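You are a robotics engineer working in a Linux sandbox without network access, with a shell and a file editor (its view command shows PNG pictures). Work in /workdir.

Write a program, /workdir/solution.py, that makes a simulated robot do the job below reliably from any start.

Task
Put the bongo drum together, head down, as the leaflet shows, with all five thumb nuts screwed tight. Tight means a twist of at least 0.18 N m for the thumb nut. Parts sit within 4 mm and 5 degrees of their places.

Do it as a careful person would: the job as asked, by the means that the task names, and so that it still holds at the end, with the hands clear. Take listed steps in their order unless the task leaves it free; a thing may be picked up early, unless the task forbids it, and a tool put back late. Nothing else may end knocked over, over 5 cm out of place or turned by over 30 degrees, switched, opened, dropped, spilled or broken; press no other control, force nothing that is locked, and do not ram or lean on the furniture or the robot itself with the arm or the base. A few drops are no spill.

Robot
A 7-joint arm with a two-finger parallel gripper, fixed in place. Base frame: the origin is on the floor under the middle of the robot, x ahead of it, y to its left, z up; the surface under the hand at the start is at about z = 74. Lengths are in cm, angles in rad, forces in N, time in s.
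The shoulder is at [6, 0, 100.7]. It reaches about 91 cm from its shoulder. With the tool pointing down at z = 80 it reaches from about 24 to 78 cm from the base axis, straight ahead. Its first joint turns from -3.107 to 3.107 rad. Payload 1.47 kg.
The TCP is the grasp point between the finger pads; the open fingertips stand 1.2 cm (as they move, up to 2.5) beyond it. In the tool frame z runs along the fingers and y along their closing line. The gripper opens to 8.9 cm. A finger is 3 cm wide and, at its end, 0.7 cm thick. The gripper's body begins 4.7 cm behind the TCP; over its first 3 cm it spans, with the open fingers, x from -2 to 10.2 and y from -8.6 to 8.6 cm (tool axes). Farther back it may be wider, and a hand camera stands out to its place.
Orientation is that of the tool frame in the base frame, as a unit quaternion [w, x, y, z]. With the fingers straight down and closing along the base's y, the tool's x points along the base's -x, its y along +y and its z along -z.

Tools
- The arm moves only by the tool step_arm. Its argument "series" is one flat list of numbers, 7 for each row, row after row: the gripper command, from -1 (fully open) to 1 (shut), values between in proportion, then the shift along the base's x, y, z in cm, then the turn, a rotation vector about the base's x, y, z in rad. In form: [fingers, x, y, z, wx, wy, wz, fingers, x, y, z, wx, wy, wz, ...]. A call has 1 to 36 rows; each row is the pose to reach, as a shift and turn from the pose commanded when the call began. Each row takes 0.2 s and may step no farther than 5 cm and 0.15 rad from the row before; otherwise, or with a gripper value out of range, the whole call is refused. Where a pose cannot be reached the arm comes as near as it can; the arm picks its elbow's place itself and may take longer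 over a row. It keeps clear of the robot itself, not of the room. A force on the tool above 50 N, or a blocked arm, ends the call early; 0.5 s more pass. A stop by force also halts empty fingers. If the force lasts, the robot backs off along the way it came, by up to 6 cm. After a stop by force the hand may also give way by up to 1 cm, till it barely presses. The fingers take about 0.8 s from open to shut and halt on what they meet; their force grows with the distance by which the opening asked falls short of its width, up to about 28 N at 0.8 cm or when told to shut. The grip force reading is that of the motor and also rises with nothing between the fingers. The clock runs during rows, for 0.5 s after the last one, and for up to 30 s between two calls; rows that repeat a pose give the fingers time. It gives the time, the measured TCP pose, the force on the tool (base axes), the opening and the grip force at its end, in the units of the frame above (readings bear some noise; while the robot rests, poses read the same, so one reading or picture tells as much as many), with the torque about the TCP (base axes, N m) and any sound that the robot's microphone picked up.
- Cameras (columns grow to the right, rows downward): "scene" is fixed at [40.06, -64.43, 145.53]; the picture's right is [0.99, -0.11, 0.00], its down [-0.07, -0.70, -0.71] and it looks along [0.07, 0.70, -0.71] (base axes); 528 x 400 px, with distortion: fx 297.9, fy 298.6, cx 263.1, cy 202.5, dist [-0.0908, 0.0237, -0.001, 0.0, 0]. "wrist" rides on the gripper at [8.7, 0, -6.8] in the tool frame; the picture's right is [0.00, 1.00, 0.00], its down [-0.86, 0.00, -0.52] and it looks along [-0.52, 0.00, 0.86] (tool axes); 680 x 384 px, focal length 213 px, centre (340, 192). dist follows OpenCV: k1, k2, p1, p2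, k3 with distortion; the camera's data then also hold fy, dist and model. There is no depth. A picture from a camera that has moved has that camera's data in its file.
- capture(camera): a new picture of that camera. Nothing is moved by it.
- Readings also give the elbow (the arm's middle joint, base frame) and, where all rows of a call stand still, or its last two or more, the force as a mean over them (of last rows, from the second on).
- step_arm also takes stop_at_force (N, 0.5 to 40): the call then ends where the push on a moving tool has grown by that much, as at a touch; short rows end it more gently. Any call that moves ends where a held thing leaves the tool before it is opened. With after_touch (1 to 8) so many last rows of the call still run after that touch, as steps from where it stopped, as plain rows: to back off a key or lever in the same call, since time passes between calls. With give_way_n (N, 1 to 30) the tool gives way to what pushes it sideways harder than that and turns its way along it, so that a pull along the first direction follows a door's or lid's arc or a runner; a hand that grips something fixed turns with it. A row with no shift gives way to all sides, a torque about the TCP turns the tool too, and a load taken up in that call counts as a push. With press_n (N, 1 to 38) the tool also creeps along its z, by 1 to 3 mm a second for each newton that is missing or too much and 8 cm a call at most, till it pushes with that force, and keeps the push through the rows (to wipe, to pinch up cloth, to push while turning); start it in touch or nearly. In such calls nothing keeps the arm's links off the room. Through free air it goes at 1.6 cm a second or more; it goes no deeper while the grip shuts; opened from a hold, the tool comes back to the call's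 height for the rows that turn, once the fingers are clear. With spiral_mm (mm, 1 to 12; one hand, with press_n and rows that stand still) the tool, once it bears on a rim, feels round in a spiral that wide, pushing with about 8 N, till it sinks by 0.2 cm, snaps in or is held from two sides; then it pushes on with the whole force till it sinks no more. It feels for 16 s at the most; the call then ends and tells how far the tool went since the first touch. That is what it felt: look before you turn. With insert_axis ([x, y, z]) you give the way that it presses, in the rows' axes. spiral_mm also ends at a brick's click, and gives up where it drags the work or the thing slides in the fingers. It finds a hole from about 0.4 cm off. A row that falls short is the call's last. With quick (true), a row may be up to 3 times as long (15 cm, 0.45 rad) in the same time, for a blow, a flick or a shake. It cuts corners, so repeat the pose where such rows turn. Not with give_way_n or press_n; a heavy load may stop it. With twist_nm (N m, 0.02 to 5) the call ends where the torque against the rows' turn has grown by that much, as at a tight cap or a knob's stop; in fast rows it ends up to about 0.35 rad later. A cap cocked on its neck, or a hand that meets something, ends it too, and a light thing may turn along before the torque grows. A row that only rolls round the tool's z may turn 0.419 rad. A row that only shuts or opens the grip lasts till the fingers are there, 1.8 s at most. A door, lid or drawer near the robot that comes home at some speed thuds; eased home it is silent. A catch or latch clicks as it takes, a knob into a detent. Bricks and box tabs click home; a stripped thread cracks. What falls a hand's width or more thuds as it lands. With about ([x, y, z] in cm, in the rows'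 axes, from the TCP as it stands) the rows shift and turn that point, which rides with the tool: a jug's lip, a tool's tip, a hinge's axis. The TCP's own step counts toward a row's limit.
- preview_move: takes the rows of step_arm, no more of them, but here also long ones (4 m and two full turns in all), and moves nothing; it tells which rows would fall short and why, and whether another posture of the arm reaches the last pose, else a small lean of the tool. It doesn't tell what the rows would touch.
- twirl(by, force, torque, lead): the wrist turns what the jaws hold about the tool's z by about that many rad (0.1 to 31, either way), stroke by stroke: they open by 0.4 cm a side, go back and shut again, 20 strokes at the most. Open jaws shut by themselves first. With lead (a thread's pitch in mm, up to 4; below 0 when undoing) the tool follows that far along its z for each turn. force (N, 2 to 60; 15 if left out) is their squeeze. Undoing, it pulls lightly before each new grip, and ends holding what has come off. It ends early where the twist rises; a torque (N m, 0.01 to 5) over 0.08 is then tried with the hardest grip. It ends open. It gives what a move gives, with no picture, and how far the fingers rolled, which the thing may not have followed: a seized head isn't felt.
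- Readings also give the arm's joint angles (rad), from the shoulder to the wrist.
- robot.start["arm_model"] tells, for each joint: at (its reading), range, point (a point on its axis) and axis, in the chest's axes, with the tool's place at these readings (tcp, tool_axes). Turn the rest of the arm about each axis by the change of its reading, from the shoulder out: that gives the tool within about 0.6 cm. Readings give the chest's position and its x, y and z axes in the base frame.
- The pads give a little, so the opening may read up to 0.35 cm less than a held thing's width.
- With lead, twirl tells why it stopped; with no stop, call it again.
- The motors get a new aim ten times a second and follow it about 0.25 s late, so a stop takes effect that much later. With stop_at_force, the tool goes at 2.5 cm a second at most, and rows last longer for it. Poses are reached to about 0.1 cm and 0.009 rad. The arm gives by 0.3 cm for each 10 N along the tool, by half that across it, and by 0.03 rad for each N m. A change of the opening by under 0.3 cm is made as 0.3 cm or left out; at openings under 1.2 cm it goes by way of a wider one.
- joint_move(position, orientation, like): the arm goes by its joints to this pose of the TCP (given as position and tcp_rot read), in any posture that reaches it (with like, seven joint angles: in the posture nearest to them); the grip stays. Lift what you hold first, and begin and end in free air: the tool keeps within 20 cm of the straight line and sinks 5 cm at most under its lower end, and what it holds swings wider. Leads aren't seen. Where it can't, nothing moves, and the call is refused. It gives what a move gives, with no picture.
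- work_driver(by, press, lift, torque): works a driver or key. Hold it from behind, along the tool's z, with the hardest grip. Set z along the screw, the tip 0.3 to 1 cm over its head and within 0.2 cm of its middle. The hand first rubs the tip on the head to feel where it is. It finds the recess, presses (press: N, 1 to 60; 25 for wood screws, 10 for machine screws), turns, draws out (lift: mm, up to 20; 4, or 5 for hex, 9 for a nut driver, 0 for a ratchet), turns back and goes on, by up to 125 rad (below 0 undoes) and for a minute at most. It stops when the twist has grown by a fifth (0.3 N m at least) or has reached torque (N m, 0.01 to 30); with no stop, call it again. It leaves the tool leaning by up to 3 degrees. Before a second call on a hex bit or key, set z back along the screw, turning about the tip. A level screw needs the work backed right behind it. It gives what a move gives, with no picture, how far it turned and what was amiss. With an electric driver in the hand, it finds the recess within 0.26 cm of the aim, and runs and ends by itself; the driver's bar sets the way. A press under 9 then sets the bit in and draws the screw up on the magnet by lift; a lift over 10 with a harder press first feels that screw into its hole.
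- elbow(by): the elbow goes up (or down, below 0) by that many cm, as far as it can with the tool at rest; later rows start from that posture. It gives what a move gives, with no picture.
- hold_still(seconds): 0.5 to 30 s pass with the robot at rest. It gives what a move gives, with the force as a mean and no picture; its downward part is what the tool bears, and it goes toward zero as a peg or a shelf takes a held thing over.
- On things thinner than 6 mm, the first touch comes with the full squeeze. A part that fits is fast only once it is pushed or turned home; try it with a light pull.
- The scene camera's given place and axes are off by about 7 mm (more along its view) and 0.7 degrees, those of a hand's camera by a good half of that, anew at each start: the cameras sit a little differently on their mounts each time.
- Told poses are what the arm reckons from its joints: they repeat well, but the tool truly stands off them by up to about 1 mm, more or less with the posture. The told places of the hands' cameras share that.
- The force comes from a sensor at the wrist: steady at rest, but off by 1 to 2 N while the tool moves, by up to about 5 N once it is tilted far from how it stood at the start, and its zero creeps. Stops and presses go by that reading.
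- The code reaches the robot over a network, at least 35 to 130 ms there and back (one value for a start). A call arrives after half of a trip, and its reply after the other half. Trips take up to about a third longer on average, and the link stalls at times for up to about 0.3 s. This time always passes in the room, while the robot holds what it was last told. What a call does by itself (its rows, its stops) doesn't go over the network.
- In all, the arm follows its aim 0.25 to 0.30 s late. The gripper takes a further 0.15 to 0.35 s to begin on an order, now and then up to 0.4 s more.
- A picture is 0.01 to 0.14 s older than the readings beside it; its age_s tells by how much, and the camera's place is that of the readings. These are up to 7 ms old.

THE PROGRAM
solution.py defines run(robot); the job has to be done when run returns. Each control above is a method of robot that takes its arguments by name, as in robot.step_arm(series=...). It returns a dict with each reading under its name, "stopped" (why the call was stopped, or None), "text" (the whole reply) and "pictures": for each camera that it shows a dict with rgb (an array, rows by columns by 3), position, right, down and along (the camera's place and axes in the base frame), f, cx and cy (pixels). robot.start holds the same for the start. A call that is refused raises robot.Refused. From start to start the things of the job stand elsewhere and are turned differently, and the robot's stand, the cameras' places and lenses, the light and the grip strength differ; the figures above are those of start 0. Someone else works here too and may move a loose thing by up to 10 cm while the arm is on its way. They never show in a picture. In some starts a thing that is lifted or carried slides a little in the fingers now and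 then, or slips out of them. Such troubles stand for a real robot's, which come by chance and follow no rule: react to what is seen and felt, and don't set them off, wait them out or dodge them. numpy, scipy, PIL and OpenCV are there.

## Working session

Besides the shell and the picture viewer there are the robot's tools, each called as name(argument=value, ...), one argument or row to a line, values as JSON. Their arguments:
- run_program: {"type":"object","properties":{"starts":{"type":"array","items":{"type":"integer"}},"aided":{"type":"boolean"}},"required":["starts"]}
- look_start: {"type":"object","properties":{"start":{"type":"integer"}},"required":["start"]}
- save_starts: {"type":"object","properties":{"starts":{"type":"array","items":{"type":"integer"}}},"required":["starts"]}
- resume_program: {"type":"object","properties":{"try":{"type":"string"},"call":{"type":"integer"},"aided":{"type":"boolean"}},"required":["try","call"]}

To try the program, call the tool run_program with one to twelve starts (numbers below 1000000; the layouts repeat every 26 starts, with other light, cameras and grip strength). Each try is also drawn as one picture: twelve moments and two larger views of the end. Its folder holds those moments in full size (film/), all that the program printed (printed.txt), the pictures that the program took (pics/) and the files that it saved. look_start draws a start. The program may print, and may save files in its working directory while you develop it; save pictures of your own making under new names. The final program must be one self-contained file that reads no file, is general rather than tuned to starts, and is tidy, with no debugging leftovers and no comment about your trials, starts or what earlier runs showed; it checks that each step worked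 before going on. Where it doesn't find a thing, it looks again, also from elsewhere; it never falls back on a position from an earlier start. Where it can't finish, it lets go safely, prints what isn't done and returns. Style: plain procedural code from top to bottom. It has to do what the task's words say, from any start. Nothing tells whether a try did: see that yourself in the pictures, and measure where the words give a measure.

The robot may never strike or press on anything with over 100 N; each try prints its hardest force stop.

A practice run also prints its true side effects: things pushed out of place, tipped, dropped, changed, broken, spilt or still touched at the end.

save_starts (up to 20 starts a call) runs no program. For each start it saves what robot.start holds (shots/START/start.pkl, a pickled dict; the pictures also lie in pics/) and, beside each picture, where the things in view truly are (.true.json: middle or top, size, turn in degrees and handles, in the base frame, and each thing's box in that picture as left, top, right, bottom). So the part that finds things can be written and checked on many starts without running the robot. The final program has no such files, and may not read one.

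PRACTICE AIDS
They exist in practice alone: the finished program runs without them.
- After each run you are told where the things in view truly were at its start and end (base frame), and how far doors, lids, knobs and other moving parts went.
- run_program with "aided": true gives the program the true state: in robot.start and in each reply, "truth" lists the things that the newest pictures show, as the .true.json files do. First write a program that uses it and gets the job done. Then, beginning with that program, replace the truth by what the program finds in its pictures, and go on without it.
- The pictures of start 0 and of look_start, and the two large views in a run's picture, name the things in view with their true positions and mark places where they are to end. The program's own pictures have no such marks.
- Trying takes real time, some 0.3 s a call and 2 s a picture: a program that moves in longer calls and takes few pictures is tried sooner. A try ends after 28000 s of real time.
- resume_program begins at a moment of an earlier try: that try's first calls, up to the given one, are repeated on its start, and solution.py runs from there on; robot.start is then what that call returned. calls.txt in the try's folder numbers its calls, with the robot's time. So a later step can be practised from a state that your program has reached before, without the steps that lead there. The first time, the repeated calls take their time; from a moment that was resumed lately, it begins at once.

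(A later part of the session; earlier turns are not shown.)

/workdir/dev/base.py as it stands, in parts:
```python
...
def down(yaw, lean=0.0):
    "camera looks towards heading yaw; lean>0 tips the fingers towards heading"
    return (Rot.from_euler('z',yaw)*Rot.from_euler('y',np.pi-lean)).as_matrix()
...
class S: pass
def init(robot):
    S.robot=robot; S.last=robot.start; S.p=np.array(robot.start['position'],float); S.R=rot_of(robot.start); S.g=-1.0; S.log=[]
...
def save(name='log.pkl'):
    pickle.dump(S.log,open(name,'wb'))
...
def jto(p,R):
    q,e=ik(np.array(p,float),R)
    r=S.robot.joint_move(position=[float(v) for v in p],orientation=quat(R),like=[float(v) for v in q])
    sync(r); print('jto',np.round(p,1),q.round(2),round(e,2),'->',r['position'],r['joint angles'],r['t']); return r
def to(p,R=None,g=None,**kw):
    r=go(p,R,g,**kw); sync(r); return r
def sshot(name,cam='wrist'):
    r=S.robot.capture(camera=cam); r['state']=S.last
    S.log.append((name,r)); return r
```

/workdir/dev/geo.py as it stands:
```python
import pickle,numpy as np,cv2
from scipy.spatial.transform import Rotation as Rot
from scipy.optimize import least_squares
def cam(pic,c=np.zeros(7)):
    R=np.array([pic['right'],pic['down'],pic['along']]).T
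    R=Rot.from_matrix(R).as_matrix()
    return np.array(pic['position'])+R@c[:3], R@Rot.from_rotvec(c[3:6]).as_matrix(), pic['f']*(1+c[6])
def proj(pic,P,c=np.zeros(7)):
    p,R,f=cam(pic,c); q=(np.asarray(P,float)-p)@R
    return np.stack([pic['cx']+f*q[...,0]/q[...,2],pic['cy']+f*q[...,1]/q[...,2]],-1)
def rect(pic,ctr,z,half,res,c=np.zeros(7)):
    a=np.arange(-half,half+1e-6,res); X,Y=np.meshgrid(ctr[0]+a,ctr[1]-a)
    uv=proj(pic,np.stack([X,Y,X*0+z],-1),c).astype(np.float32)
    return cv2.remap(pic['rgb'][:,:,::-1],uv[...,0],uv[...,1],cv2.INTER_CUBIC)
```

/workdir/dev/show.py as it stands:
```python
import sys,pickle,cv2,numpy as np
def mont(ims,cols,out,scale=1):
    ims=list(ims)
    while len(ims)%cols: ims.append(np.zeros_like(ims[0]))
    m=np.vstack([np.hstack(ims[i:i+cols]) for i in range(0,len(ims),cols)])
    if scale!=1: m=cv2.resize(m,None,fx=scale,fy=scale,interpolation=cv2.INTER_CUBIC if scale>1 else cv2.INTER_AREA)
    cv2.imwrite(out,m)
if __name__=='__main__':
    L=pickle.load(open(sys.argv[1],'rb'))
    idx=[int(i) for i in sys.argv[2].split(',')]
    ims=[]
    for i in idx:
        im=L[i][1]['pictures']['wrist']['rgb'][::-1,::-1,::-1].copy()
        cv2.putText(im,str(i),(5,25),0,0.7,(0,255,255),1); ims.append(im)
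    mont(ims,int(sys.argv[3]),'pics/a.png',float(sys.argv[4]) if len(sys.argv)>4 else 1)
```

run_program(
  starts=[0,1,2,3,4,5],
  aided=true,
)

```text
start 0: the program ran to its end; ended at 48 s after 41 calls; force stops 0; side effects: none; picture: runs/007_start0/film.png
truly, at the start (base frame, cm): drum hoop middle [46.5, 30.3, 82.4], turned 48.0 degrees; drum head middle [18.1, 39.5, 74.9], turned -50.0 degrees; drum shell middle [32.4, 53.4, 80.2], turned -39.0 degrees; bottom ring middle [66.9, 15.9, 74.9], turned -46.0 degrees; lug spacer middle [40.5, 8.1, 74.4], turned 71.0 degrees; lug spacer middle [28.8, 25.6, 74.4], turned 65.0 degrees; lug spacer middle [30.3, 15.3, 74.4], turned -131.0 degrees; lug spacer middle [31.3, 35.5, 74.4], turned 121.0 degrees; lug spacer middle [54.4, -4.0, 74.4], turned -122.0 degrees; thumb nut middle [26.0, 30.2, 74.7], turned -136.0 degrees; thumb nut middle [62.6, -7.3, 74.7], turned 9.0 degrees; thumb nut middle [54.9, 4.3, 74.7], turned -176.0 degrees; thumb nut middle [37.5, 13.3, 74.7], turned 92.0 degrees; thumb nut middle [47.3, 3.7, 74.7], turned -59.0 degrees
truly, at the end (base frame, cm): drum hoop middle [46.5, 30.3, 82.4], turned 48.0 degrees; drum head middle [18.1, 39.5, 74.9], turned -50.0 degrees; drum shell middle [32.4, 53.4, 80.2], turned -39.0 degrees; bottom ring middle [66.9, 15.9, 74.9], turned -46.0 degrees; lug spacer middle [40.5, 8.1, 74.4], turned 71.0 degrees; lug spacer middle [28.8, 25.6, 74.4], turned 65.0 degrees; lug spacer middle [30.3, 15.3, 74.4], turned -131.0 degrees; lug spacer middle [54.4, -4.0, 74.4], turned -122.0 degrees; thumb nut middle [26.0, 30.2, 74.7], turned -136.0 degrees; thumb nut middle [62.6, -7.3, 74.7], turned 9.0 degrees; thumb nut middle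 [54.9, 4.3, 74.7], turned -176.0 degrees; thumb nut middle [37.5, 13.3, 74.7], turned 92.0 degrees; thumb nut middle [47.3, 3.7, 74.7], turned -59.0 degrees; braked castor middle [87.4, -11.7, 78.2], turned -45.0 degrees; plain castor middle [80.6, -17.7, 78.2], turned -45.0 degrees; castor holder middle [86.3, -17.0, 75.3], turned -45.0 degrees
, 13.91, 105.92] [0.101, -0.068, 0.201, 1.852, 0.01, 1.36, 1.56] 10.8
jto [ 39.9  31.1 106. ] [ 0.74 -0.07 -0.    1.85  0.    1.36  1.57] 0.0 -> [39.87, 31.09, 106.04] [0.682, -0.07, 0.056, 1.852, 0.005, 1.356, 1.571] 12.5
jto [ 23.6  42.5 106. ] [ 1.18 -0.07 -0.    1.85  0.    1.36  1.57] 0.0 -> [23.67, 42.42, 106.02] [1.1, -0.068, 0.075, 1.85, 0.005, 1.36, 1.567] 14.6
jto [  4.  46. 106.] [ 1.61 -0.07 -0.    1.85  0.    1.36  1.57] 0.0 -> [3.97, 45.93, 105.95] [1.543, -0.065, 0.07, 1.847, 0.002, 1.363, 1.571] 16.0
jto [ -5.   52.9 106. ] [ 1.78  0.21 -0.    1.51  0.    1.42 -1.57] 0.0 -> [-4.99, 52.87, 106.01] [1.714, 0.216, 0.073, 1.508, -0.017, 1.419, -1.56] 21.2
jto [ 18.3  52.6 106. ] [ 1.34  0.21 -0.    1.51  0.    1.42 -1.57] 0.0 -> [18.43, 52.5, 105.97] [1.311, 0.213, 0.031, 1.511, -0.005, 1.417, -1.569] 22.8
jto [ 39.4  42.4 106. ] [ 0.9   0.21 -0.    1.51  0.    1.42 -1.57] 0.0 -> [39.49, 42.39, 106.03] [0.873, 0.22, 0.031, 1.501, -0.003, 1.424, -1.566] 24.2
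jto [ 54.2  24.3 106. ] [ 0.47  0.21 -0.    1.51  0.    1.42 -1.57] 0.0 -> [54.23, 24.3, 106.02] [0.463, 0.218, 0.005, 1.504, -0.002, 1.422, -1.574] 25.8
jto [ 60.    1.7 106. ] [ 0.03  0.21 -0.    1.51  0.    1.42 -1.57] 0.0 -> [60.02, 1.56, 105.98] [0.04, 0.22, -0.01, 1.501, 0.0, 1.424, -1.574] 27.3
jto [ 55.6 -21.3 106. ] [-0.4   0.21 -0.    1.51  0.    1.42 -1.57] 0.0 -> [55.67, -21.35, 105.93] [-0.405, 0.22, -0.003, 1.501, 0.005, 1.424, -1.574] 28.8
jto [ 46.5  30.3 106. ] [ 0.64  0.09 -0.    1.67  0.    1.39  1.88] 0.0 -> [46.52, 30.28, 106.02] [0.482, 0.089, 0.168, 1.67, -0.012, 1.381, 1.892] 33.6
jto [46.5 30.3 96. ] [ 0.64  0.13 -0.    1.91  0.    1.11  0.63] 0.0 -> [46.52, 30.28, 95.99] [0.543, 0.129, 0.103, 1.908, -0.014, 1.108, 0.639] 37.3
jto [46.5 30.3 96. ] [ 0.64  0.13 -0.    1.91  0.    1.11 -0.63] 0.0 -> [46.53, 30.25, 95.98] [0.585, 0.127, 0.061, 1.909, -0.01, 1.107, -0.618] 39.6
jto [46.5 30.3 96. ] [ 0.64  0.13 -0.    1.91  0.    1.11 -1.88] 0.0 -> [46.54, 30.27, 95.98] [0.504, 0.126, 0.145, 1.913, -0.023, 1.101, -1.868] 42.0
jto [18.1 39.5 98. ] [ 1.27 -0.2  -0.    2.21  0.    1.13 -1.57] 0.0 -> [18.03, 39.51, 97.96] [1.246, -0.197, 0.026, 2.215, 0.007, 1.122, -1.576] 43.8
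jto [32.4 53.4 98. ] [ 1.11  0.43 -0.    1.44  0.    1.28 -1.57] 0.0 -> [32.44, 53.38, 98.03] [1.129, 0.428, -0.024, 1.438, 0.009, 1.276, -1.574] 45.7
jto [66.9 15.9 98. ] [ 0.26  0.57 -0.    1.22 -0.    1.35 -1.57] 0.0 -> [66.89, 15.88, 97.97] [0.243, 0.567, 0.019, 1.225, -0.009, 1.347, -1.569] 47.7

start 1: the program crashed; ended at 14 s after 15 calls; force stops 0; side effects: none; picture: runs/007_start1/film.png
truly, at the start (base frame, cm): drum hoop middle [32.8, 34.9, 82.4], turned -138.0 degrees; drum head middle [12.3, 50.4, 74.9], turned -38.0 degrees; drum shell middle [29.2, 74.7, 80.2], turned 179.0 degrees; bottom ring middle [63.2, 22.2, 74.9], turned -44.0 degrees; lug spacer middle [45.6, 5.8, 74.4], turned -161.0 degrees; lug spacer middle [43.1, 2.2, 74.4], turned 157.0 degrees; lug spacer middle [50.9, 1.2, 74.4], turned -179.0 degrees; lug spacer middle [53.5, 11.0, 74.4], turned 146.0 degrees; lug spacer middle [63.7, -3.3, 74.4], turned -6.0 degrees; thumb nut middle [43.6, 13.3, 74.7], turned 123.0 degrees; thumb nut middle [60.9, -12.4, 74.7], turned -140.0 degrees; thumb nut middle [51.9, 41.8, 74.7], turned 6.0 degrees; thumb nut middle [68.4, 2.0, 74.7], turned 52.0 degrees; thumb nut middle [59.2, 3.3, 74.7], turned 15.0 degrees
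truly, at the end (base frame, cm): drum hoop middle [32.8, 34.9, 82.4], turned -138.0 degrees; drum head middle [12.3, 50.4, 74.9], turned -38.0 degrees; drum shell middle [29.2, 74.7, 80.2], turned 179.0 degrees; bottom ring middle [63.2, 22.2, 74.9], turned -44.0 degrees; lug spacer middle [45.6, 5.8, 74.4], turned -161.0 degrees; lug spacer middle [43.1, 2.2, 74.4], turned 157.0 degrees; lug spacer middle [50.9, 1.2, 74.4], turned -179.0 degrees; lug spacer middle [53.5, 11.0, 74.4], turned 146.0 degrees; lug spacer middle [63.7, -3.3, 74.4], turned -6.0 degrees; thumb nut middle [43.6, 13.3, 74.7], turned 123.0 degrees; thumb nut middle [60.9, -12.4, 74.7], turned -140.0 degrees; thumb nut middle [51.9, 41.8, 74.7], turned 6.0 degrees; thumb nut middle [68.4, 2.0, 74.7], turned 52.0 degrees; thumb nut middle [59.2, 3.3, 74.7], turned 15.0 degrees; cedar block middle [-17.0, 75.0, 74.9], turned -53.0 degrees
jto [ 40.3 -30.7 106. ] [-0.73 -0.07  0.    1.85  0.    1.36  1.57] 0.0 -> [40.32, -30.69, 105.96] [-0.757, -0.063, 0.026, 1.843, 0.002, 1.363, 1.566] 1.9
jto [ 50.  -13.3 106. ] [-0.29 -0.07  0.    1.85  0.    1.36  1.57] 0.0 -> [50.12, -13.24, 106.0] [-0.293, -0.065, 0.002, 1.847, 0.0, 1.361, 1.571] 3.6
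jto [ 51.5   6.6 106. ] [ 0.14 -0.07  0.    1.85  0.    1.36  1.57] 0.0 -> [51.57, 6.41, 105.97] [-0.08, -0.066, 0.209, 1.847, 0.017, 1.361, 1.555] 5.8
jto [ 44.5  25.2 106. ] [ 0.58 -0.07  0.    1.85  0.    1.36  1.57] 0.0 -> [44.51, 25.18, 105.98] [0.534, -0.065, 0.042, 1.847, 0.005, 1.361, 1.566] 8.3
jto [ 30.2  39.1 106. ] [ 1.02 -0.07  0.    1.85  0.    1.36  1.57] 0.0 -> [30.23, 39.09, 106.03] [0.97, -0.066, 0.044, 1.847, 0.002, 1.363, 1.564] 9.7
jto [ 11.4  45.7 106. ] [ 1.45 -0.07  0.    1.85  0.    1.36  1.57] 0.0 -> [11.58, 45.65, 106.02] [1.37, -0.066, 0.077, 1.847, 0.007, 1.361, 1.562] 11.9
jto [ -8.4  43.7 106. ] [ 1.89 -0.07  0.    1.85  0.    1.36  1.57] 0.0 -> [-8.26, 43.68, 105.97] [1.948, -0.066, -0.059, 1.848, -0.003, 1.363, 1.574] 13.5
Traceback (most recent call last):
  File "solution.py", line 87, in run
    b=b0+d; jto(polar(54,b,106),down(b-np.pi/2)); note(sshot('sweep2'))
            ~~~^^^^^^^^^^^^^^^^^^^^^^^^^^^^^^^^^
  File "solution.py", line 68, in jto
    r=S.robot.joint_move(position=[float(v) for v in p],orientation=quat(R),like=[float(v) for v in q])
Refused: it found no way there; nothing moved

start 2: the program crashed; ended at 14 s after 13 calls; force stops 0; side effects: none; picture: runs/007_start2/film.png
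truly, at the start (base frame, cm): drum hoop middle [23.0, 56.0, 82.4], turned 8.0 degrees; drum head middle [-4.2, 42.3, 74.9], turned 89.0 degrees; drum shell middle [-9.8, 68.8, 80.2], turned 10.0 degrees; bottom ring middle [52.5, 59.9, 74.9], turned 178.0 degrees; lug spacer middle [48.3, 41.1, 74.4], turned 69.0 degrees; lug spacer middle [24.2, 39.3, 74.4], turned 72.0 degrees; lug spacer middle [63.8, 33.2, 74.4], turned -107.0 degrees; lug spacer middle [30.4, 35.2, 74.4], turned -90.0 degrees; lug spacer middle [55.0, 41.3, 74.4], turned -8.0 degrees; thumb nut middle [31.7, 41.0, 74.7], turned 91.0 degrees; thumb nut middle [42.3, 44.9, 74.7], turned 165.0 degrees; thumb nut middle [60.3, 41.1, 74.7], turned 53.0 degrees; thumb nut middle [36.5, 36.2, 74.7], turned 150.0 degrees; thumb nut middle [43.7, 34.4, 74.7], turned 0.0 degrees
truly, at the end (base frame, cm): drum hoop middle [23.0, 56.0, 82.4], turned 8.0 degrees; drum head middle [-4.2, 42.3, 74.9], turned 89.0 degrees; drum shell middle [-9.8, 68.8, 80.2], turned 10.0 degrees; bottom ring middle [52.5, 59.9, 74.9], turned 178.0 degrees; lug spacer middle [48.3, 41.1, 74.4], turned 69.0 degrees; lug spacer middle [24.2, 39.3, 74.4], turned 72.0 degrees; lug spacer middle [63.8, 33.2, 74.4], turned -107.0 degrees; lug spacer middle [30.4, 35.2, 74.4], turned -90.0 degrees; lug spacer middle [55.0, 41.3, 74.4], turned -8.0 degrees; thumb nut middle [31.7, 41.0, 74.7], turned 91.0 degrees; thumb nut middle [42.3, 44.9, 74.7], turned 165.0 degrees; thumb nut middle [60.3, 41.1, 74.7], turned 53.0 degrees; thumb nut middle [36.5, 36.2, 74.7], turned 150.0 degrees; thumb nut middle [43.7, 34.4, 74.7], turned 0.0 degrees
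jto [ 48.9 -16.6 106. ] [-0.37 -0.07 -0.    1.85 -0.    1.36  1.57] 0.0 -> [48.9, -16.65, 105.99] [-0.26, -0.066, -0.106, 1.848, -0.003, 1.36, 1.571] 5.2
jto [ 51.9   3.1 106. ] [ 0.07 -0.07 -0.    1.85 -0.    1.36  1.57] 0.0 -> [51.89, 3.14, 106.0] [-0.045, -0.068, 0.112, 1.852, 0.002, 1.358, 1.569] 6.6
jto [ 46.3  22.2 106. ] [ 0.5  -0.07 -0.    1.85 -0.    1.36  1.57] 0.0 -> [46.24, 22.26, 106.01] [0.433, -0.068, 0.068, 1.848, 0.005, 1.36, 1.569] 8.0
jto [ 33.1  37.1 106. ] [ 0.94 -0.07 -0.    1.85 -0.    1.36  1.57] 0.0 -> [33.31, 37.02, 106.05] [0.881, -0.065, 0.052, 1.847, 0.003, 1.363, 1.564] 10.2
jto [ 14.9  45.1 106. ] [ 1.38 -0.07 -0.    1.85 -0.    1.36  1.57] 0.0 -> [15.0, 45.16, 105.96] [1.33, -0.061, 0.04, 1.843, 0.005, 1.367, 1.564] 12.3
jto [ -5.   44.7 106. ] [ 1.81 -0.07 -0.    1.85 -0.    1.36  1.57] 0.0 -> [-5.0, 44.65, 105.95] [1.77, -0.066, 0.044, 1.848, -0.002, 1.36, 1.571] 13.7
Traceback (most recent call last):
  File "solution.py", line 85, in run
    b=b0+d+0.1; jto(polar(46,b,106),down(b+np.pi/2)); note(sshot('sweep1'))
                ~~~^^^^^^^^^^^^^^^^^^^^^^^^^^^^^^^^^
  File "solution.py", line 68, in jto
    r=S.robot.joint_move(position=[float(v) for v in p],orientation=quat(R),like=[float(v) for v in q])
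Refused: it found no way there; nothing moved

start 3: the program crashed; ended at 15 s after 13 calls; force stops 0; side effects: none; picture: runs/007_start3/film.png
truly, at the start (base frame, cm): drum hoop middle [13.5, 51.6, 82.4], turned 1.0 degrees; drum head middle [-12.8, 40.4, 74.9], turned 20.0 degrees; drum shell middle [-18.4, 64.9, 80.2], turned -90.0 degrees; bottom ring middle [40.0, 47.2, 74.9], turned -1.0 degrees; lug spacer middle [44.1, 27.7, 74.4], turned -16.0 degrees; lug spacer middle [20.6, 29.0, 74.4], turned 83.0 degrees; lug spacer middle [39.1, 28.9, 74.4], turned -40.0 degrees; lug spacer middle [58.5, 38.2, 74.4], turned -6.0 degrees; thumb nut middle [30.0, 24.1, 74.7], turned -78.0 degrees; thumb nut middle [29.2, 32.0, 74.7], turned -90.0 degrees; thumb nut middle [48.9, 61.8, 74.7], turned 94.0 degrees; thumb nut middle [8.6, 31.3, 74.7], turned -127.0 degrees; thumb nut middle [56.4, 50.9, 74.7], turned -137.0 degrees
truly, at the end (base frame, cm): drum hoop middle [13.5, 51.6, 82.4], turned 1.0 degrees; drum head middle [-12.8, 40.4, 74.9], turned 20.0 degrees; drum shell middle [-18.4, 64.9, 80.2], turned -90.0 degrees; bottom ring middle [40.0, 47.2, 74.9], turned -1.0 degrees; lug spacer middle [44.1, 27.7, 74.4], turned -16.0 degrees; lug spacer middle [20.6, 29.0, 74.4], turned 83.0 degrees; lug spacer middle [39.1, 28.9, 74.4], turned -40.0 degrees; lug spacer middle [2.9, 31.3, 74.4], turned -136.0 degrees; lug spacer middle [58.5, 38.2, 74.4], turned -6.0 degrees; thumb nut middle [30.0, 24.1, 74.7], turned -78.0 degrees; thumb nut middle [29.2, 32.0, 74.7], turned -90.0 degrees; thumb nut middle [48.9, 61.8, 74.7], turned 94.0 degrees; thumb nut middle [8.6, 31.3, 74.7], turned -127.0 degrees; thumb nut middle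 [56.4, 50.9, 74.7], turned -137.0 degrees
jto [ 50.9 -10.  106. ] [-0.22 -0.07  0.    1.85  0.    1.36  1.57] 0.0 -> [50.86, -10.06, 105.97] [-0.101, -0.066, -0.117, 1.848, -0.005, 1.361, 1.578] 4.9
jto [ 50.9   9.9 106. ] [ 0.22 -0.07  0.    1.85  0.    1.36  1.57] 0.0 -> [50.85, 10.09, 105.97] [0.11, -0.066, 0.106, 1.847, 0.009, 1.363, 1.567] 6.3
jto [ 42.5  28.  106. ] [ 0.65 -0.07  0.    1.85  0.    1.36  1.57] 0.0 -> [42.62, 27.91, 105.98] [0.593, -0.068, 0.058, 1.85, 0.002, 1.356, 1.569] 8.4
jto [ 27.3  40.8 106. ] [ 1.09 -0.07  0.    1.85  0.    1.36  1.57] 0.0 -> [27.21, 40.77, 106.0] [1.025, -0.07, 0.065, 1.852, 0.005, 1.358, 1.571] 10.6
jto [  8.  46. 106.] [ 1.53 -0.07  0.    1.85  0.    1.36  1.57] 0.0 -> [8.12, 45.93, 105.97] [1.534, -0.065, -0.009, 1.847, -0.002, 1.361, 1.571] 12.9
jto [-11.6  42.5 106. ] [ 1.96 -0.07  0.    1.85  0.    1.36  1.57] 0.0 -> [-11.54, 42.49, 106.01] [1.918, -0.072, 0.044, 1.854, 0.0, 1.356, 1.569] 14.4
Traceback (most recent call last):
  File "solution.py", line 85, in run
    b=b0+d+0.1; jto(polar(46,b,106),down(b+np.pi/2)); note(sshot('sweep1'))
                ~~~^^^^^^^^^^^^^^^^^^^^^^^^^^^^^^^^^
  File "solution.py", line 68, in jto
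    r=S.robot.joint_move(position=[float(v) for v in p],orientation=quat(R),like=[float(v) for v in q])
Refused: it found no way there; nothing moved

start 4: the program ran to its end; ended at 47 s after 41 calls; force stops 0; side effects: none; picture: runs/007_start4/film.png
truly, at the start (base frame, cm): drum hoop middle [48.8, -11.3, 82.4], turned 94.0 degrees; drum head middle [28.7, 15.1, 74.9], turned -143.0 degrees; drum shell middle [52.9, 19.5, 80.2], turned -88.0 degrees; bottom ring middle [48.5, -35.5, 74.9], turned -90.0 degrees; lug spacer middle [31.8, -17.2, 74.4], turned 18.0 degrees; lug spacer middle [23.0, -1.8, 74.4], turned -86.0 degrees; lug spacer middle [30.6, -57.6, 74.4], turned 168.0 degrees; lug spacer middle [23.0, -28.4, 74.4], turned 12.0 degrees; lug spacer middle [33.0, -38.3, 74.4], turned -134.0 degrees; thumb nut middle [23.4, -22.9, 74.7], turned 97.0 degrees; thumb nut middle [34.2, -4.9, 74.7], turned -172.0 degrees; thumb nut middle [34.1, -30.2, 74.7], turned 145.0 degrees; thumb nut middle [30.1, -43.6, 74.7], turned -130.0 degrees; thumb nut middle [24.9, -9.3, 74.7], turned -97.0 degrees
truly, at the end (base frame, cm): drum hoop middle [48.8, -11.3, 82.4], turned 94.0 degrees; drum head middle [28.7, 15.1, 74.9], turned -143.0 degrees; drum shell middle [52.9, 19.5, 80.2], turned -88.0 degrees; bottom ring middle [48.5, -35.5, 74.9], turned -90.0 degrees; lug spacer middle [31.8, -17.2, 74.4], turned 18.0 degrees; lug spacer middle [23.0, -1.8, 74.4], turned -86.0 degrees; lug spacer middle [30.6, -57.6, 74.4], turned 168.0 degrees; lug spacer middle [23.0, -28.4, 74.4], turned 12.0 degrees; lug spacer middle [33.0, -38.3, 74.4], turned -134.0 degrees; thumb nut middle [23.4, -22.9, 74.7], turned 97.0 degrees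; thumb nut middle [34.2, -4.9, 74.7], turned -172.0 degrees; thumb nut middle [34.1, -30.2, 74.7], turned 145.0 degrees; thumb nut middle [30.1, -43.6, 74.7], turned -130.0 degrees; thumb nut middle [24.9, -9.3, 74.7], turned -97.0 degrees; leaflet middle [74.9, -19.2, 87.3], turned -83.0 degrees; braked castor middle [43.5, -70.1, 78.2], turned -90.0 degrees
truly, parts that move: card box lid flap turns from 90 (shut) to 0 (open) degrees: 0 at the start, 0 to 0 on the way, 0 at the end
 0.208, 1.847, 0.014, 1.361, 1.56] 7.3
jto [ 51.4  -7.2 106. ] [-0.16 -0.07 -0.    1.85 -0.    1.36  1.57] 0.0 -> [51.37, -7.24, 106.01] [-0.188, -0.068, 0.03, 1.85, 0.002, 1.36, 1.567] 9.0
jto [ 50.2  12.6 106. ] [ 0.28 -0.07 -0.    1.85 -0.    1.36  1.57] 0.0 -> [50.23, 12.55, 106.02] [0.271, -0.066, 0.007, 1.847, 0.0, 1.361, 1.571] 11.2
jto [ 40.7  30.1 106. ] [ 0.71 -0.07 -0.    1.85 -0.    1.36  1.57] 0.0 -> [40.75, 30.07, 105.97] [0.712, -0.065, 0.0, 1.847, 0.002, 1.363, 1.571] 12.9
jto [ 40.6  41.5 106. ] [ 0.88  0.21  0.    1.51 -0.    1.42 -1.57] 0.0 -> [40.61, 41.45, 106.01] [0.798, 0.216, 0.091, 1.506, -0.023, 1.422, -1.553] 17.3
jto [ 54.9  23.  106. ] [ 0.44  0.21  0.    1.51 -0.    1.42 -1.57] 0.0 -> [54.9, 22.76, 106.03] [0.515, 0.215, -0.093, 1.51, 0.021, 1.419, -1.59] 18.7
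jto [ 60.    0.2 106. ] [ 0.    0.21  0.    1.51 -0.    1.42 -1.57] 0.0 -> [60.03, 0.35, 106.0] [0.014, 0.218, -0.009, 1.503, 0.003, 1.422, -1.574] 21.0
jto [ 55.  -22.6 106. ] [-0.43  0.21  0.    1.51 -0.    1.42 -1.57] 0.0 -> [54.98, -22.52, 106.03] [-0.428, 0.208, -0.005, 1.517, 0.005, 1.414, -1.571] 22.5
jto [ 40.9 -41.2 106. ] [-0.87  0.21  0.    1.51 -0.    1.42 -1.57] 0.0 -> [40.97, -41.18, 105.96] [-0.845, 0.218, -0.024, 1.503, 0.005, 1.424, -1.573] 24.8
jto [ 20.2 -52.1 106. ] [-1.31  0.21  0.    1.51 -0.    1.42 -1.57] 0.0 -> [20.15, -52.08, 105.99] [-1.265, 0.216, -0.045, 1.506, 0.009, 1.422, -1.578] 26.3
jto [ 48.8 -11.3 106. ] [-0.26 -0.13 -0.    1.91  0.    1.36  1.88] 0.0 -> [48.81, -11.3, 106.0] [-0.332, -0.124, 0.068, 1.908, 0.01, 1.358, 1.876] 32.0
jto [ 48.8 -11.3  96. ] [-0.26 -0.08 -0.    2.15  0.    1.07  0.63] 0.0 -> [48.75, -11.32, 96.03] [-0.274, -0.08, 0.017, 2.15, -0.003, 1.073, 0.634] 35.6
jto [ 48.8 -11.3  96. ] [-0.26 -0.08  0.    2.15  0.    1.07 -0.63] 0.0 -> [48.79, -11.33, 96.05] [-0.223, -0.079, -0.035, 2.149, -0.005, 1.073, -0.625] 38.0
jto [ 48.8 -11.3  96. ] [-0.26 -0.08  0.    2.15  0.    1.07 -1.88] 0.0 -> [48.77, -11.35, 96.04] [-0.171, -0.082, -0.084, 2.152, -0.01, 1.068, -1.876] 40.3
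jto [28.7 15.1 98. ] [ 0.59 -0.72  0.    2.61  0.    1.25 -1.57] 0.0 -> [28.62, 15.15, 98.0] [0.59, -0.716, 0.003, 2.611, -0.003, 1.248, -1.559] 42.2
jto [52.9 19.5 98. ] [ 0.39  0.12  0.    1.86 -0.    1.16 -1.57] 0.0 -> [52.81, 19.54, 98.01] [0.426, 0.115, -0.03, 1.864, 0.0, 1.161, -1.573] 44.9
jto [ 48.5 -35.5  98. ] [-0.7   0.27  0.    1.66 -0.    1.21 -1.57] 0.0 -> [48.31, -35.58, 97.91] [-0.679, 0.272, -0.026, 1.66, 0.012, 1.211, -1.583] 47.1

start 5: the program crashed; ended at 14 s after 13 calls; force stops 0; side effects: none; picture: runs/007_start5/film.png
truly, at the start (base frame, cm): drum hoop middle [23.4, 50.7, 82.4], turned 16.0 degrees; drum head middle [-5.5, 35.8, 74.9], turned 12.0 degrees; drum shell middle [-9.0, 58.9, 80.2], turned -23.0 degrees; bottom ring middle [50.7, 52.9, 74.9], turned 5.0 degrees; lug spacer middle [29.5, 29.3, 74.4], turned -158.0 degrees; lug spacer middle [44.2, 35.0, 74.4], turned -155.0 degrees; lug spacer middle [35.7, 32.1, 74.4], turned 58.0 degrees; lug spacer middle [70.4, 45.5, 74.4], turned -105.0 degrees; lug spacer middle [65.5, 33.9, 74.4], turned 12.0 degrees; thumb nut middle [8.0, 33.2, 74.7], turned -152.0 degrees; thumb nut middle [60.8, 34.4, 74.7], turned -108.0 degrees; thumb nut middle [23.3, 27.7, 74.7], turned 83.0 degrees; thumb nut middle [61.3, 27.9, 74.7], turned 175.0 degrees; thumb nut middle [54.7, 34.3, 74.7], turned -126.0 degrees; leaflet middle [30.7, 79.2, 87.3], turned 0.0 degrees
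truly, at the end (base frame, cm): drum hoop middle [23.4, 50.7, 82.4], turned 16.0 degrees; drum head middle [-5.5, 35.8, 74.9], turned 12.0 degrees; drum shell middle [-9.0, 58.9, 80.2], turned -23.0 degrees; bottom ring middle [50.7, 52.9, 74.9], turned 5.0 degrees; lug spacer middle [29.5, 29.3, 74.4], turned -158.0 degrees; lug spacer middle [44.2, 35.0, 74.4], turned -155.0 degrees; lug spacer middle [35.7, 32.1, 74.4], turned 58.0 degrees; lug spacer middle [70.4, 45.5, 74.4], turned -105.0 degrees; lug spacer middle [65.5, 33.9, 74.4], turned 12.0 degrees; thumb nut middle [8.0, 33.2, 74.7], turned -152.0 degrees; thumb nut middle [60.8, 34.4, 74.7], turned -108.0 degrees; thumb nut middle [23.3, 27.7, 74.7], turned 83.0 degrees; thumb nut middle [61.3, 27.9, 74.7], turned 175.0 degrees; thumb nut middle [54.7, 34.3, 74.7], turned -126.0 degrees
jto [ 48.3 -18.1 106. ] [-0.4  -0.07  0.    1.85 -0.    1.36  1.57] 0.0 -> [48.27, -18.13, 105.97] [-0.346, -0.07, -0.058, 1.854, -0.003, 1.353, 1.573] 4.4
jto [ 52.    1.4 106. ] [ 0.03 -0.07  0.    1.85 -0.    1.36  1.57] 0.0 -> [51.94, 1.52, 106.0] [-0.127, -0.068, 0.155, 1.85, 0.009, 1.36, 1.569] 6.1
jto [ 47.1  20.7 106. ] [ 0.47 -0.07  0.    1.85 -0.    1.36  1.57] 0.0 -> [47.08, 20.73, 106.04] [0.443, -0.065, 0.023, 1.845, -0.002, 1.365, 1.576] 8.4
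jto [ 34.5  36.1 106. ] [ 0.9  -0.07  0.    1.85 -0.    1.36  1.57] 0.0 -> [34.44, 36.14, 106.02] [0.857, -0.063, 0.045, 1.843, 0.0, 1.367, 1.569] 9.8
jto [ 16.5  44.8 106. ] [ 1.34 -0.07  0.    1.85 -0.    1.36  1.57] 0.0 -> [16.52, 44.73, 106.01] [1.276, -0.07, 0.063, 1.852, 0.002, 1.358, 1.567] 11.4
jto [ -3.4  45.  106. ] [ 1.78 -0.07  0.    1.85 -0.    1.36  1.57] 0.0 -> [-3.27, 44.98, 106.0] [1.682, -0.068, 0.087, 1.85, 0.007, 1.36, 1.564] 13.6
Traceback (most recent call last):
  File "solution.py", line 85, in run
    b=b0+d+0.1; jto(polar(46,b,106),down(b+np.pi/2)); note(sshot('sweep1'))
                ~~~^^^^^^^^^^^^^^^^^^^^^^^^^^^^^^^^^
  File "solution.py", line 68, in jto
    r=S.robot.joint_move(position=[float(v) for v in p],orientation=quat(R),like=[float(v) for v in q])
Refused: it found no way there; nothing moved
```

```bash
cd /workdir
cat dev/base.py > solution.py; cat >> solution.py <<'E'
def polar(r,b,z): return np.array([6+r*np.cos(b),r*np.sin(b),z])
def run(robot):
    init(robot)
    f=open('out.txt','w')
    for r0,z in [(46,106),(62,100),(38,100)]:
        jto(polar(r0,1.6,z),down(1.6+np.pi))
        for d in range(100,155,6):
            b=np.radians(d)
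            r=to(polar(r0,b,z),down(b+np.pi))
            print(r0,d,np.round(S.p-polar(r0,b,z),1),r['joint angles'],r['elbow'],r['stopped'],r['t'],[k for k in r if k not in robot.start],file=f)
            if d in (112,130): sshot('x','scene'); sshot('x')
        for d in range(148,95,-12):
            b=np.radians(d)
            r=to(polar(r0,b,z),down(b+np.pi))
        print(r0,d,np.round(S.p-polar(r0,b,z),1),r['joint angles'],file=f)
    save()
E
```

```text
(no output)
```

run_program(
  starts=[24],
  aided=true,
)

```text
start 24: the program ran to its end; ended at 59 s after 60 calls; force stops 0; side effects: none; picture: runs/008_start24/film.png
truly, at the start (base frame, cm): drum hoop middle [3.7, 54.2, 82.4], turned 172.0 degrees; drum head middle [-22.1, 33.8, 74.9], turned 116.0 degrees; drum shell middle [-22.1, 58.6, 80.2], turned -5.0 degrees; bottom ring middle [35.4, 54.4, 74.9], turned 2.0 degrees; lug spacer middle [-0.5, 25.3, 74.4], turned 21.0 degrees; lug spacer middle [4.3, 38.4, 74.4], turned -107.0 degrees; lug spacer middle [33.1, 31.4, 74.4], turned -150.0 degrees; lug spacer middle [22.0, 29.5, 74.4], turned -100.0 degrees; lug spacer middle [54.5, 38.3, 74.4], turned -172.0 degrees; thumb nut middle [49.6, 32.3, 74.7], turned -137.0 degrees; thumb nut middle [14.9, 38.2, 74.7], turned 84.0 degrees; thumb nut middle [29.6, 36.4, 74.7], turned 21.0 degrees; thumb nut middle [42.0, 34.3, 74.7], turned -143.0 degrees; thumb nut middle [58.7, 44.5, 74.7], turned -144.0 degrees
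truly, at the end (base frame, cm): drum hoop middle [3.7, 54.2, 82.4], turned 172.0 degrees; drum head middle [-22.1, 33.8, 74.9], turned 116.0 degrees; drum shell middle [-22.1, 58.6, 80.2], turned -5.0 degrees; bottom ring middle [35.4, 54.4, 74.9], turned 2.0 degrees; lug spacer middle [-0.5, 25.3, 74.4], turned 21.0 degrees; lug spacer middle [4.3, 38.4, 74.4], turned -107.0 degrees; lug spacer middle [33.1, 31.4, 74.4], turned -150.0 degrees; lug spacer middle [22.0, 29.5, 74.4], turned -100.0 degrees; lug spacer middle [54.5, 38.3, 74.4], turned -172.0 degrees; thumb nut middle [49.6, 32.3, 74.7], turned -137.0 degrees; thumb nut middle [14.9, 38.2, 74.7], turned 84.0 degrees; thumb nut middle [29.6, 36.4, 74.7], turned 21.0 degrees; thumb nut middle [42.0, 34.3, 74.7], turned -143.0 degrees; thumb nut middle [58.7, 44.5, 74.7], turned -144.0 degrees
jto [  4.7  46.  106. ] [ 1.6  -0.07 -0.    1.85  0.    1.36 -0.  ] 0.0 -> [4.69, 45.97, 106.01] [1.473, -0.066, 0.122, 1.847, 0.007, 1.363, -0.005] 2.9
jto [  4.2  62.  100. ] [ 1.6   0.53 -0.    1.23 -0.    1.39 -0.  ] 0.0 -> [4.19, 62.0, 100.04] [1.58, 0.529, 0.03, 1.227, -0.014, 1.384, 0.009] 20.6
jto [  4.9  38.  100. ] [ 1.6  -0.32 -0.    2.27  0.    1.19 -0.  ] 0.0 -> [4.92, 38.01, 100.03] [1.621, -0.321, -0.017, 2.271, -0.007, 1.19, 0.005] 43.0
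```

```bash
cd /workdir; d=$(ls -d runs/*start24 | tail -1); cut -c1-170 $d/out.txt; python3 - <<E
import pickle,sys,numpy as np,cv2
sys.path.insert(0,'dev')
from show import mont
L=pickle.load(open('$d/log.pkl','rb'))
a=np.hstack([L[i][1]['pictures']['scene']['rgb'][:384,:,::-1] for i in (0,2)]+[L[3][1]['pictures']['wrist']['rgb'][:,:,::-1]])
cv2.imwrite('pics/a.png',a)
E
```

```text
46 100 [-0.1 -0.   0. ] [1.531, -0.066, 0.209, 1.847, 0.012, 1.361, -0.01] [4.99, 3.19, 130.31] None 4.0 ["joints allow a turn about the tool's z of"]
46 106 [ 0.1  0.  -0. ] [1.571, -0.068, 0.269, 1.847, 0.017, 1.361, -0.01] [4.59, 3.08, 130.32] None 5.0 ["joints allow a turn about the tool's z of"]
46 112 [-0. -0. -0.] [1.611, -0.077, 0.326, 1.857, 0.031, 1.351, -0.023] [4.2, 2.6, 130.31] None 6.0 ["joints allow a turn about the tool's z of"]
46 118 [-0. -0.  0.] [2.77, -0.089, -0.677, 1.85, -0.058, 1.36, 0.047] [5.8, 3.59, 130.19] None 8.4 ["joints allow a turn about the tool's z of"]
46 124 [4.1 2.5 0. ] [2.77, -0.089, -0.677, 1.85, -0.056, 1.36, 0.047] [5.8, 3.59, 130.19] None 9.2 ['out of reach, approached as far as the arm can', "joints allow a tur
46 130 [8.  5.4 0. ] [2.77, -0.089, -0.677, 1.85, -0.056, 1.36, 0.047] [5.8, 3.59, 130.19] None 10.1 ['out of reach, approached as far as the arm can', "joints allow a tu
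46 136 [11.5  8.6  0. ] [2.77, -0.089, -0.677, 1.85, -0.056, 1.36, 0.047] [5.8, 3.59, 130.19] None 11.3 ['out of reach, approached as far as the arm can', "joints allow a
46 142 [14.7 12.3  0. ] [2.77, -0.089, -0.677, 1.85, -0.056, 1.36, 0.047] [5.8, 3.59, 130.19] None 12.2 ['out of reach, approached as far as the arm can', "joints allow a
46 148 [17.4 16.2  0. ] [2.77, -0.089, -0.677, 1.85, -0.056, 1.36, 0.047] [5.8, 3.59, 130.19] None 13.0 ['out of reach, approached as far as the arm can', "joints allow a
46 154 [19.8 20.4  0. ] [2.77, -0.089, -0.677, 1.85, -0.056, 1.36, 0.047] [5.8, 3.59, 130.19] None 13.9 ['out of reach, approached as far as the arm can', "joints allow a
46 100 [-0.  0.  0.] [2.548, -0.091, -0.764, 1.845, -0.066, 1.365, 0.052]
62 100 [ 0.1 -0.  -0. ] [1.677, 0.529, 0.098, 1.23, -0.051, 1.386, 0.03] [3.41, 19.09, 123.4] None 21.9 ["joints allow a turn about the tool's z of"]
62 106 [-0.1 -0.  -0. ] [1.751, 0.532, 0.15, 1.229, -0.077, 1.386, 0.04] [1.81, 18.88, 123.3] None 23.1 ["joints allow a turn about the tool's z of"]
62 112 [ 0.  0. -0.] [1.822, 0.538, 0.197, 1.223, -0.101, 1.391, 0.052] [0.2, 18.6, 123.21] None 24.1 ["joints allow a turn about the tool's z of"]
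62 118 [0. 0. 0.] [1.831, 0.555, 0.346, 1.215, -0.188, 1.407, 0.11] [-0.8, 18.49, 123.01] None 25.4 ["joints allow a turn about the tool's z of"]
62 124 [-0.  0. -0.] [1.812, 0.583, 0.536, 1.22, -0.286, 1.414, 0.152] [-1.3, 18.71, 122.7] None 26.4 ["joints allow a turn about the tool's z of"]
62 130 [0.1 0.  0.1] [1.775, 0.644, 0.777, 1.211, -0.436, 1.45, 0.227] [-1.81, 19.4, 121.88] None 27.5 ["joints allow a turn about the tool's z of"]
62 136 [-0.1  0.   0.1] [1.772, 0.737, 1.011, 1.201, -0.609, 1.503, 0.311] [-2.69, 20.4, 120.5] None 28.8 ["joints allow a turn about the tool's z of"]
62 142 [ 0.  -0.1 -0.1] [1.799, 0.876, 1.267, 1.178, -0.826, 1.607, 0.396] [-4.21, 21.82, 118.2] None 30.2 ["joints allow a turn about the tool's z of"]
62 148 [-0.  -0.1 -0.1] [1.873, 1.035, 1.51, 1.155, -1.051, 1.731, 0.475] [-6.59, 22.59, 115.4] None 31.7 ["joints allow a turn about the tool's z of"]
62 154 [0.5 1.  0. ] [1.967, 1.194, 1.747, 1.148, -1.286, 1.871, 0.525] [-9.21, 22.79, 112.29] None 33.1 ['out of reach, approached as far as the arm can', "joints allow 
62 100 [-0.  -0.  -0.1] [1.054, 1.229, 1.794, 1.143, -1.337, 1.906, 0.536]
38 100 [-0. -0.  0.] [1.677, -0.323, 0.063, 2.272, 0.017, 1.192, -0.016] [6.08, -4.31, 130.11] None 44.0 ["joints allow a turn about the tool's z of"]
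38 106 [ 0.  -0.1 -0. ] [1.717, -0.328, 0.119, 2.276, 0.038, 1.192, -0.03] [6.12, -4.51, 130.11] None 44.8 ["joints allow a turn about the tool's z of"]
38 112 [-0.1  0.1 -0.1] [1.763, -0.321, 0.169, 2.269, 0.063, 1.194, -0.059] [6.02, -4.38, 130.11] None 45.7 ["joints allow a turn about the tool's z of"]
38 118 [ 0.1 -0.1 -0. ] [1.85, -0.325, 0.185, 2.269, 0.061, 1.201, -0.051] [6.29, -4.6, 130.11] None 46.7 ["joints allow a turn about the tool's z of"]
38 124 [-0.1  0.1  0.1] [1.895, -0.333, 0.237, 2.272, 0.086, 1.189, -0.08] [6.4, -4.88, 130.1] None 47.8 ["joints allow a turn about the tool's z of"]
38 130 [ 0.1 -0.1  0. ] [1.937, -0.342, 0.295, 2.274, 0.101, 1.197, -0.084] [6.42, -5.31, 130.0] None 48.6 ["joints allow a turn about the tool's z of"]
38 136 [0.  0.1 0. ] [2.588, -0.326, -0.194, 2.269, -0.063, 1.196, 0.054] [10.41, -1.52, 130.11] None 50.3 ["joints allow a turn about the tool's z of"]
38 142 [ 1.3  1.5 -0. ] [2.99, -0.37, -0.497, 2.267, -0.18, 1.21, 0.159] [12.59, 1.5, 129.71] None 51.9 ['out of reach, approached as far as the arm can', "joints allow a
38 148 [ 3.6  4.8 -0. ] [2.99, -0.37, -0.497, 2.267, -0.18, 1.21, 0.159] [12.59, 1.5, 129.71] None 52.7 ['out of reach, approached as far as the arm can', "joints allow a
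38 154 [ 5.5  8.3 -0. ] [2.99, -0.37, -0.497, 2.267, -0.18, 1.21, 0.159] [12.59, 1.5, 129.71] None 53.6 ['out of reach, approached as far as the arm can', "joints allow a
38 100 [-0.  -0.1  0. ] [2.18, -0.36, -0.382, 2.279, -0.141, 1.194, 0.129]
```

View /workdir/pics/a.png

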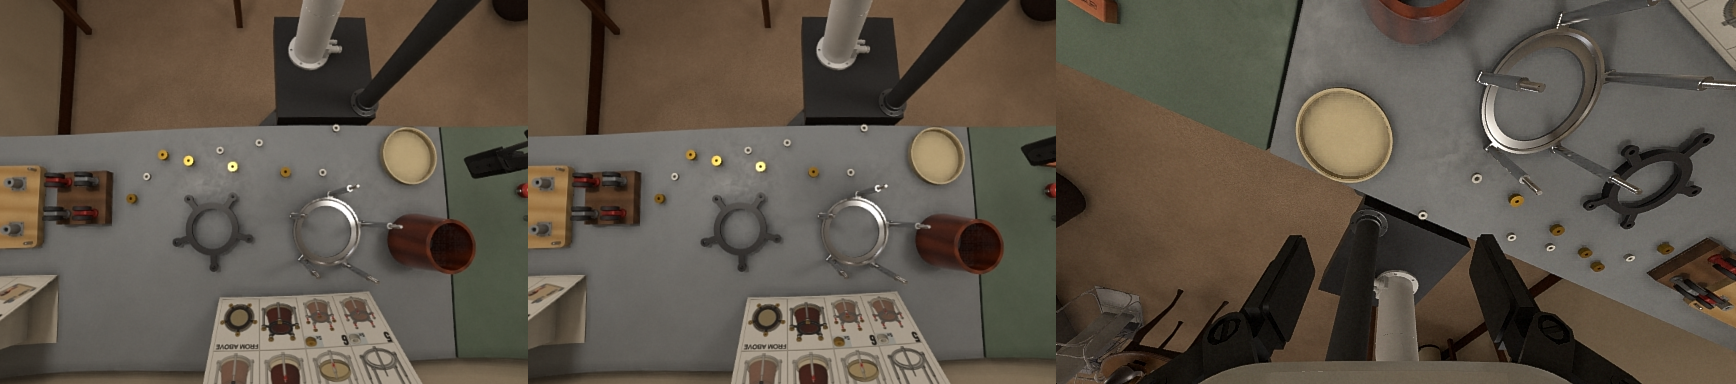

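```bash
cd /workdir; python3 - <<E
import pickle,sys,numpy as np,cv2
sys.path.insert(0,'dev')
from geo import *
L=pickle.load(open('runs/008_start24/log.pkl','rb'))
def back(p,u,z):
    K=np.array([[p['f'],0,p['cx']],[0,p.get('fy',p['f']),p['cy']],[0,0,1]])
    x=cv2.undistortPoints(np.array([[u]],float),K,p.get('dist',np.zeros(5)))[0,0]
    d=p['right']*x[0]+p['down']*x[1]+p['along']; return p['position']+d*(z-p['position'][2])/d[2]
p=L[0][1]['pictures']['scene']
print(back(p,(311,53),74),back(p,(365,102),74),back(p,(277,124),74),back(p,(379,123),74),back(p,(272,17),74))
p=L[3][1]['pictures']['wrist']; print(back(p,(1371-1056,222),74), p['position'])
for s,u in [(2,(329,157)),(1,(282,187)),(5,(224,112)),(4,(403,316)),(6,(359,212)),(7,(266,132)),(8,(240,88)),(3,(158,178))]:
    p=pickle.load(open(f'shots/{s}/start.pkl','rb'))['pictures']['scene']; print(s,back(p,u,74))
E
d=runs/008_start24; python3 -c "
import cv2
im=cv2.imread('$d/film.png'); print(im.shape)"
```

```text
[ 6.15342987 -0.87693655 74.        ] [-9.82414072 15.66424709 74.        ] [17.51468785 22.97135829 74.        ] [-13.70710413  22.40185085  74.        ] [ 18.19993579 -14.28824226  74.        ]
[-9.99819473 17.7471896  74.        ] [-19.63  48.27 112.79]
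2 [-11.44457796  20.37848678  74.        ]
1 [-10.47906629  19.9091554   74.        ]
5 [-8.08601191 17.77707218 74.        ]
4 [-9.71455051 18.53388757 74.        ]
6 [-10.30316378  14.95166588  74.        ]
7 [-9.56282077 12.85020401 74.        ]
8 [-7.6665656  18.79666125 74.        ]
3 [-8.358239   21.51335483 74.        ]
(1000, 1280, 3)
```

View /workdir/runs/008_start24/film.png

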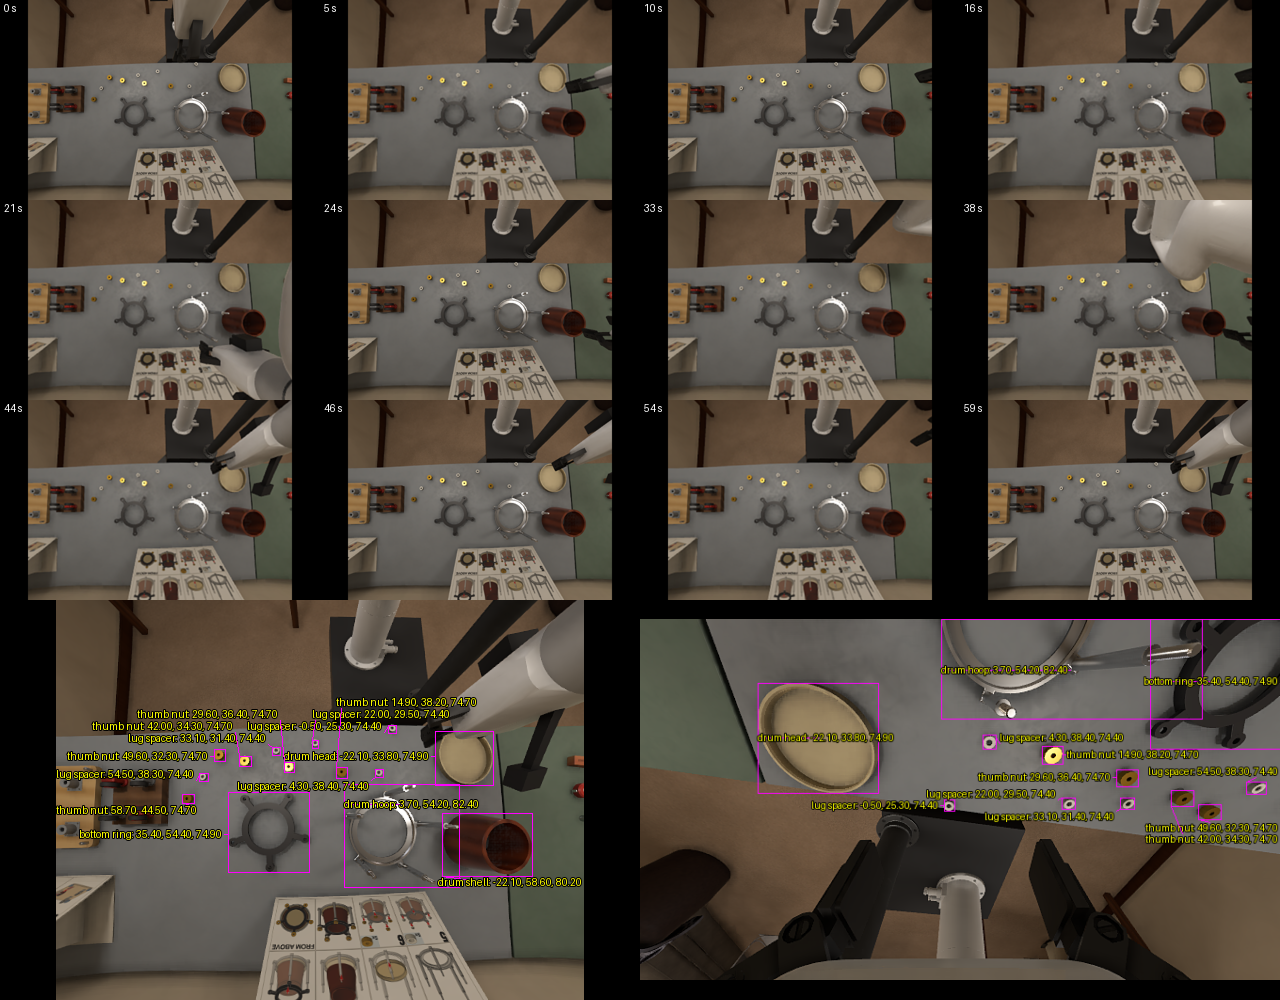

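```bash
cd /workdir; python3 - <<E
import pickle,sys,numpy as np,cv2
sys.path.insert(0,'dev')
from geo import *
def ray(p,u):
    K=np.array([[p['f'],0,p['cx']],[0,p.get('fy',p['f']),p['cy']],[0,0,1]])
    x=cv2.undistortPoints(np.array([[u]],float),K,p.get('dist',np.zeros(5)))[0,0]
    d=p['right']*x[0]+p['down']*x[1]+p['along']; return p['position'],d/np.linalg.norm(d)
P=lambda s: pickle.load(open(f'shots/{s}/start.pkl','rb'))['pictures']['scene']
def tri(L):
    A=0;b=0
    for s,u in L:
        o,d=ray(P(s),u); M=np.eye(3)-np.outer(d,d); A=A+M; b=b+M@o
    return np.linalg.solve(A,b)
print(tri([(2,(329,157)),(1,(282,187)),(5,(224,112)),(4,(403,316)),(6,(359,212)),(7,(266,132)),(8,(240,88)),(3,(158,178)),(24,(365,102))]))
# upper points on the mast
L=[(2,(397,2)),(1,(296,2)),(5,(206,2)),(4,(526,186)),(6,(477,2)),(3,(2,22)),(24,(473,2))]
def res(x): 
    out=[]
    for s,u in L:
        o,d=ray(P(s),u); n=np.cross(d,[0,0,1]); n/=np.linalg.norm(n); out.append(n[:2]@(x-o[:2]))
    return out
o=least_squares(res,[0,0]); print(o.x,o.fun)
for s,u in L:
    o_,d=ray(P(s),u); t=(o.x-o_[:2])@d[:2]/(d[:2]@d[:2]); print(s,o_+t*d)
ims=[P(s)['rgb'][:,:,::-1] for s in (11,15,16,17,19,21)]
from show import mont
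mont(ims,3,'pics/a.png')
E
```

```text
[-11.04951703  16.11274054  71.2663095 ]
[-13.03037012  13.14256203] [-0.15683346 -0.40139357  0.01545952  2.66331954  0.42485312 -0.79705418
 -1.75780727]
2 [-13.17824512  13.19480874 118.23865309]
1 [-13.36131463  13.36970192 131.94507321]
5 [-13.01954919  13.13152101 105.5347567 ]
4 [-11.02203734  11.39331349 119.20395993]
6 [-12.78714715  12.79421915 136.69332584]
3 [-13.58347315  13.71647179 126.5417622 ]
24 [-14.26082435  14.39789816 100.87057261]
```

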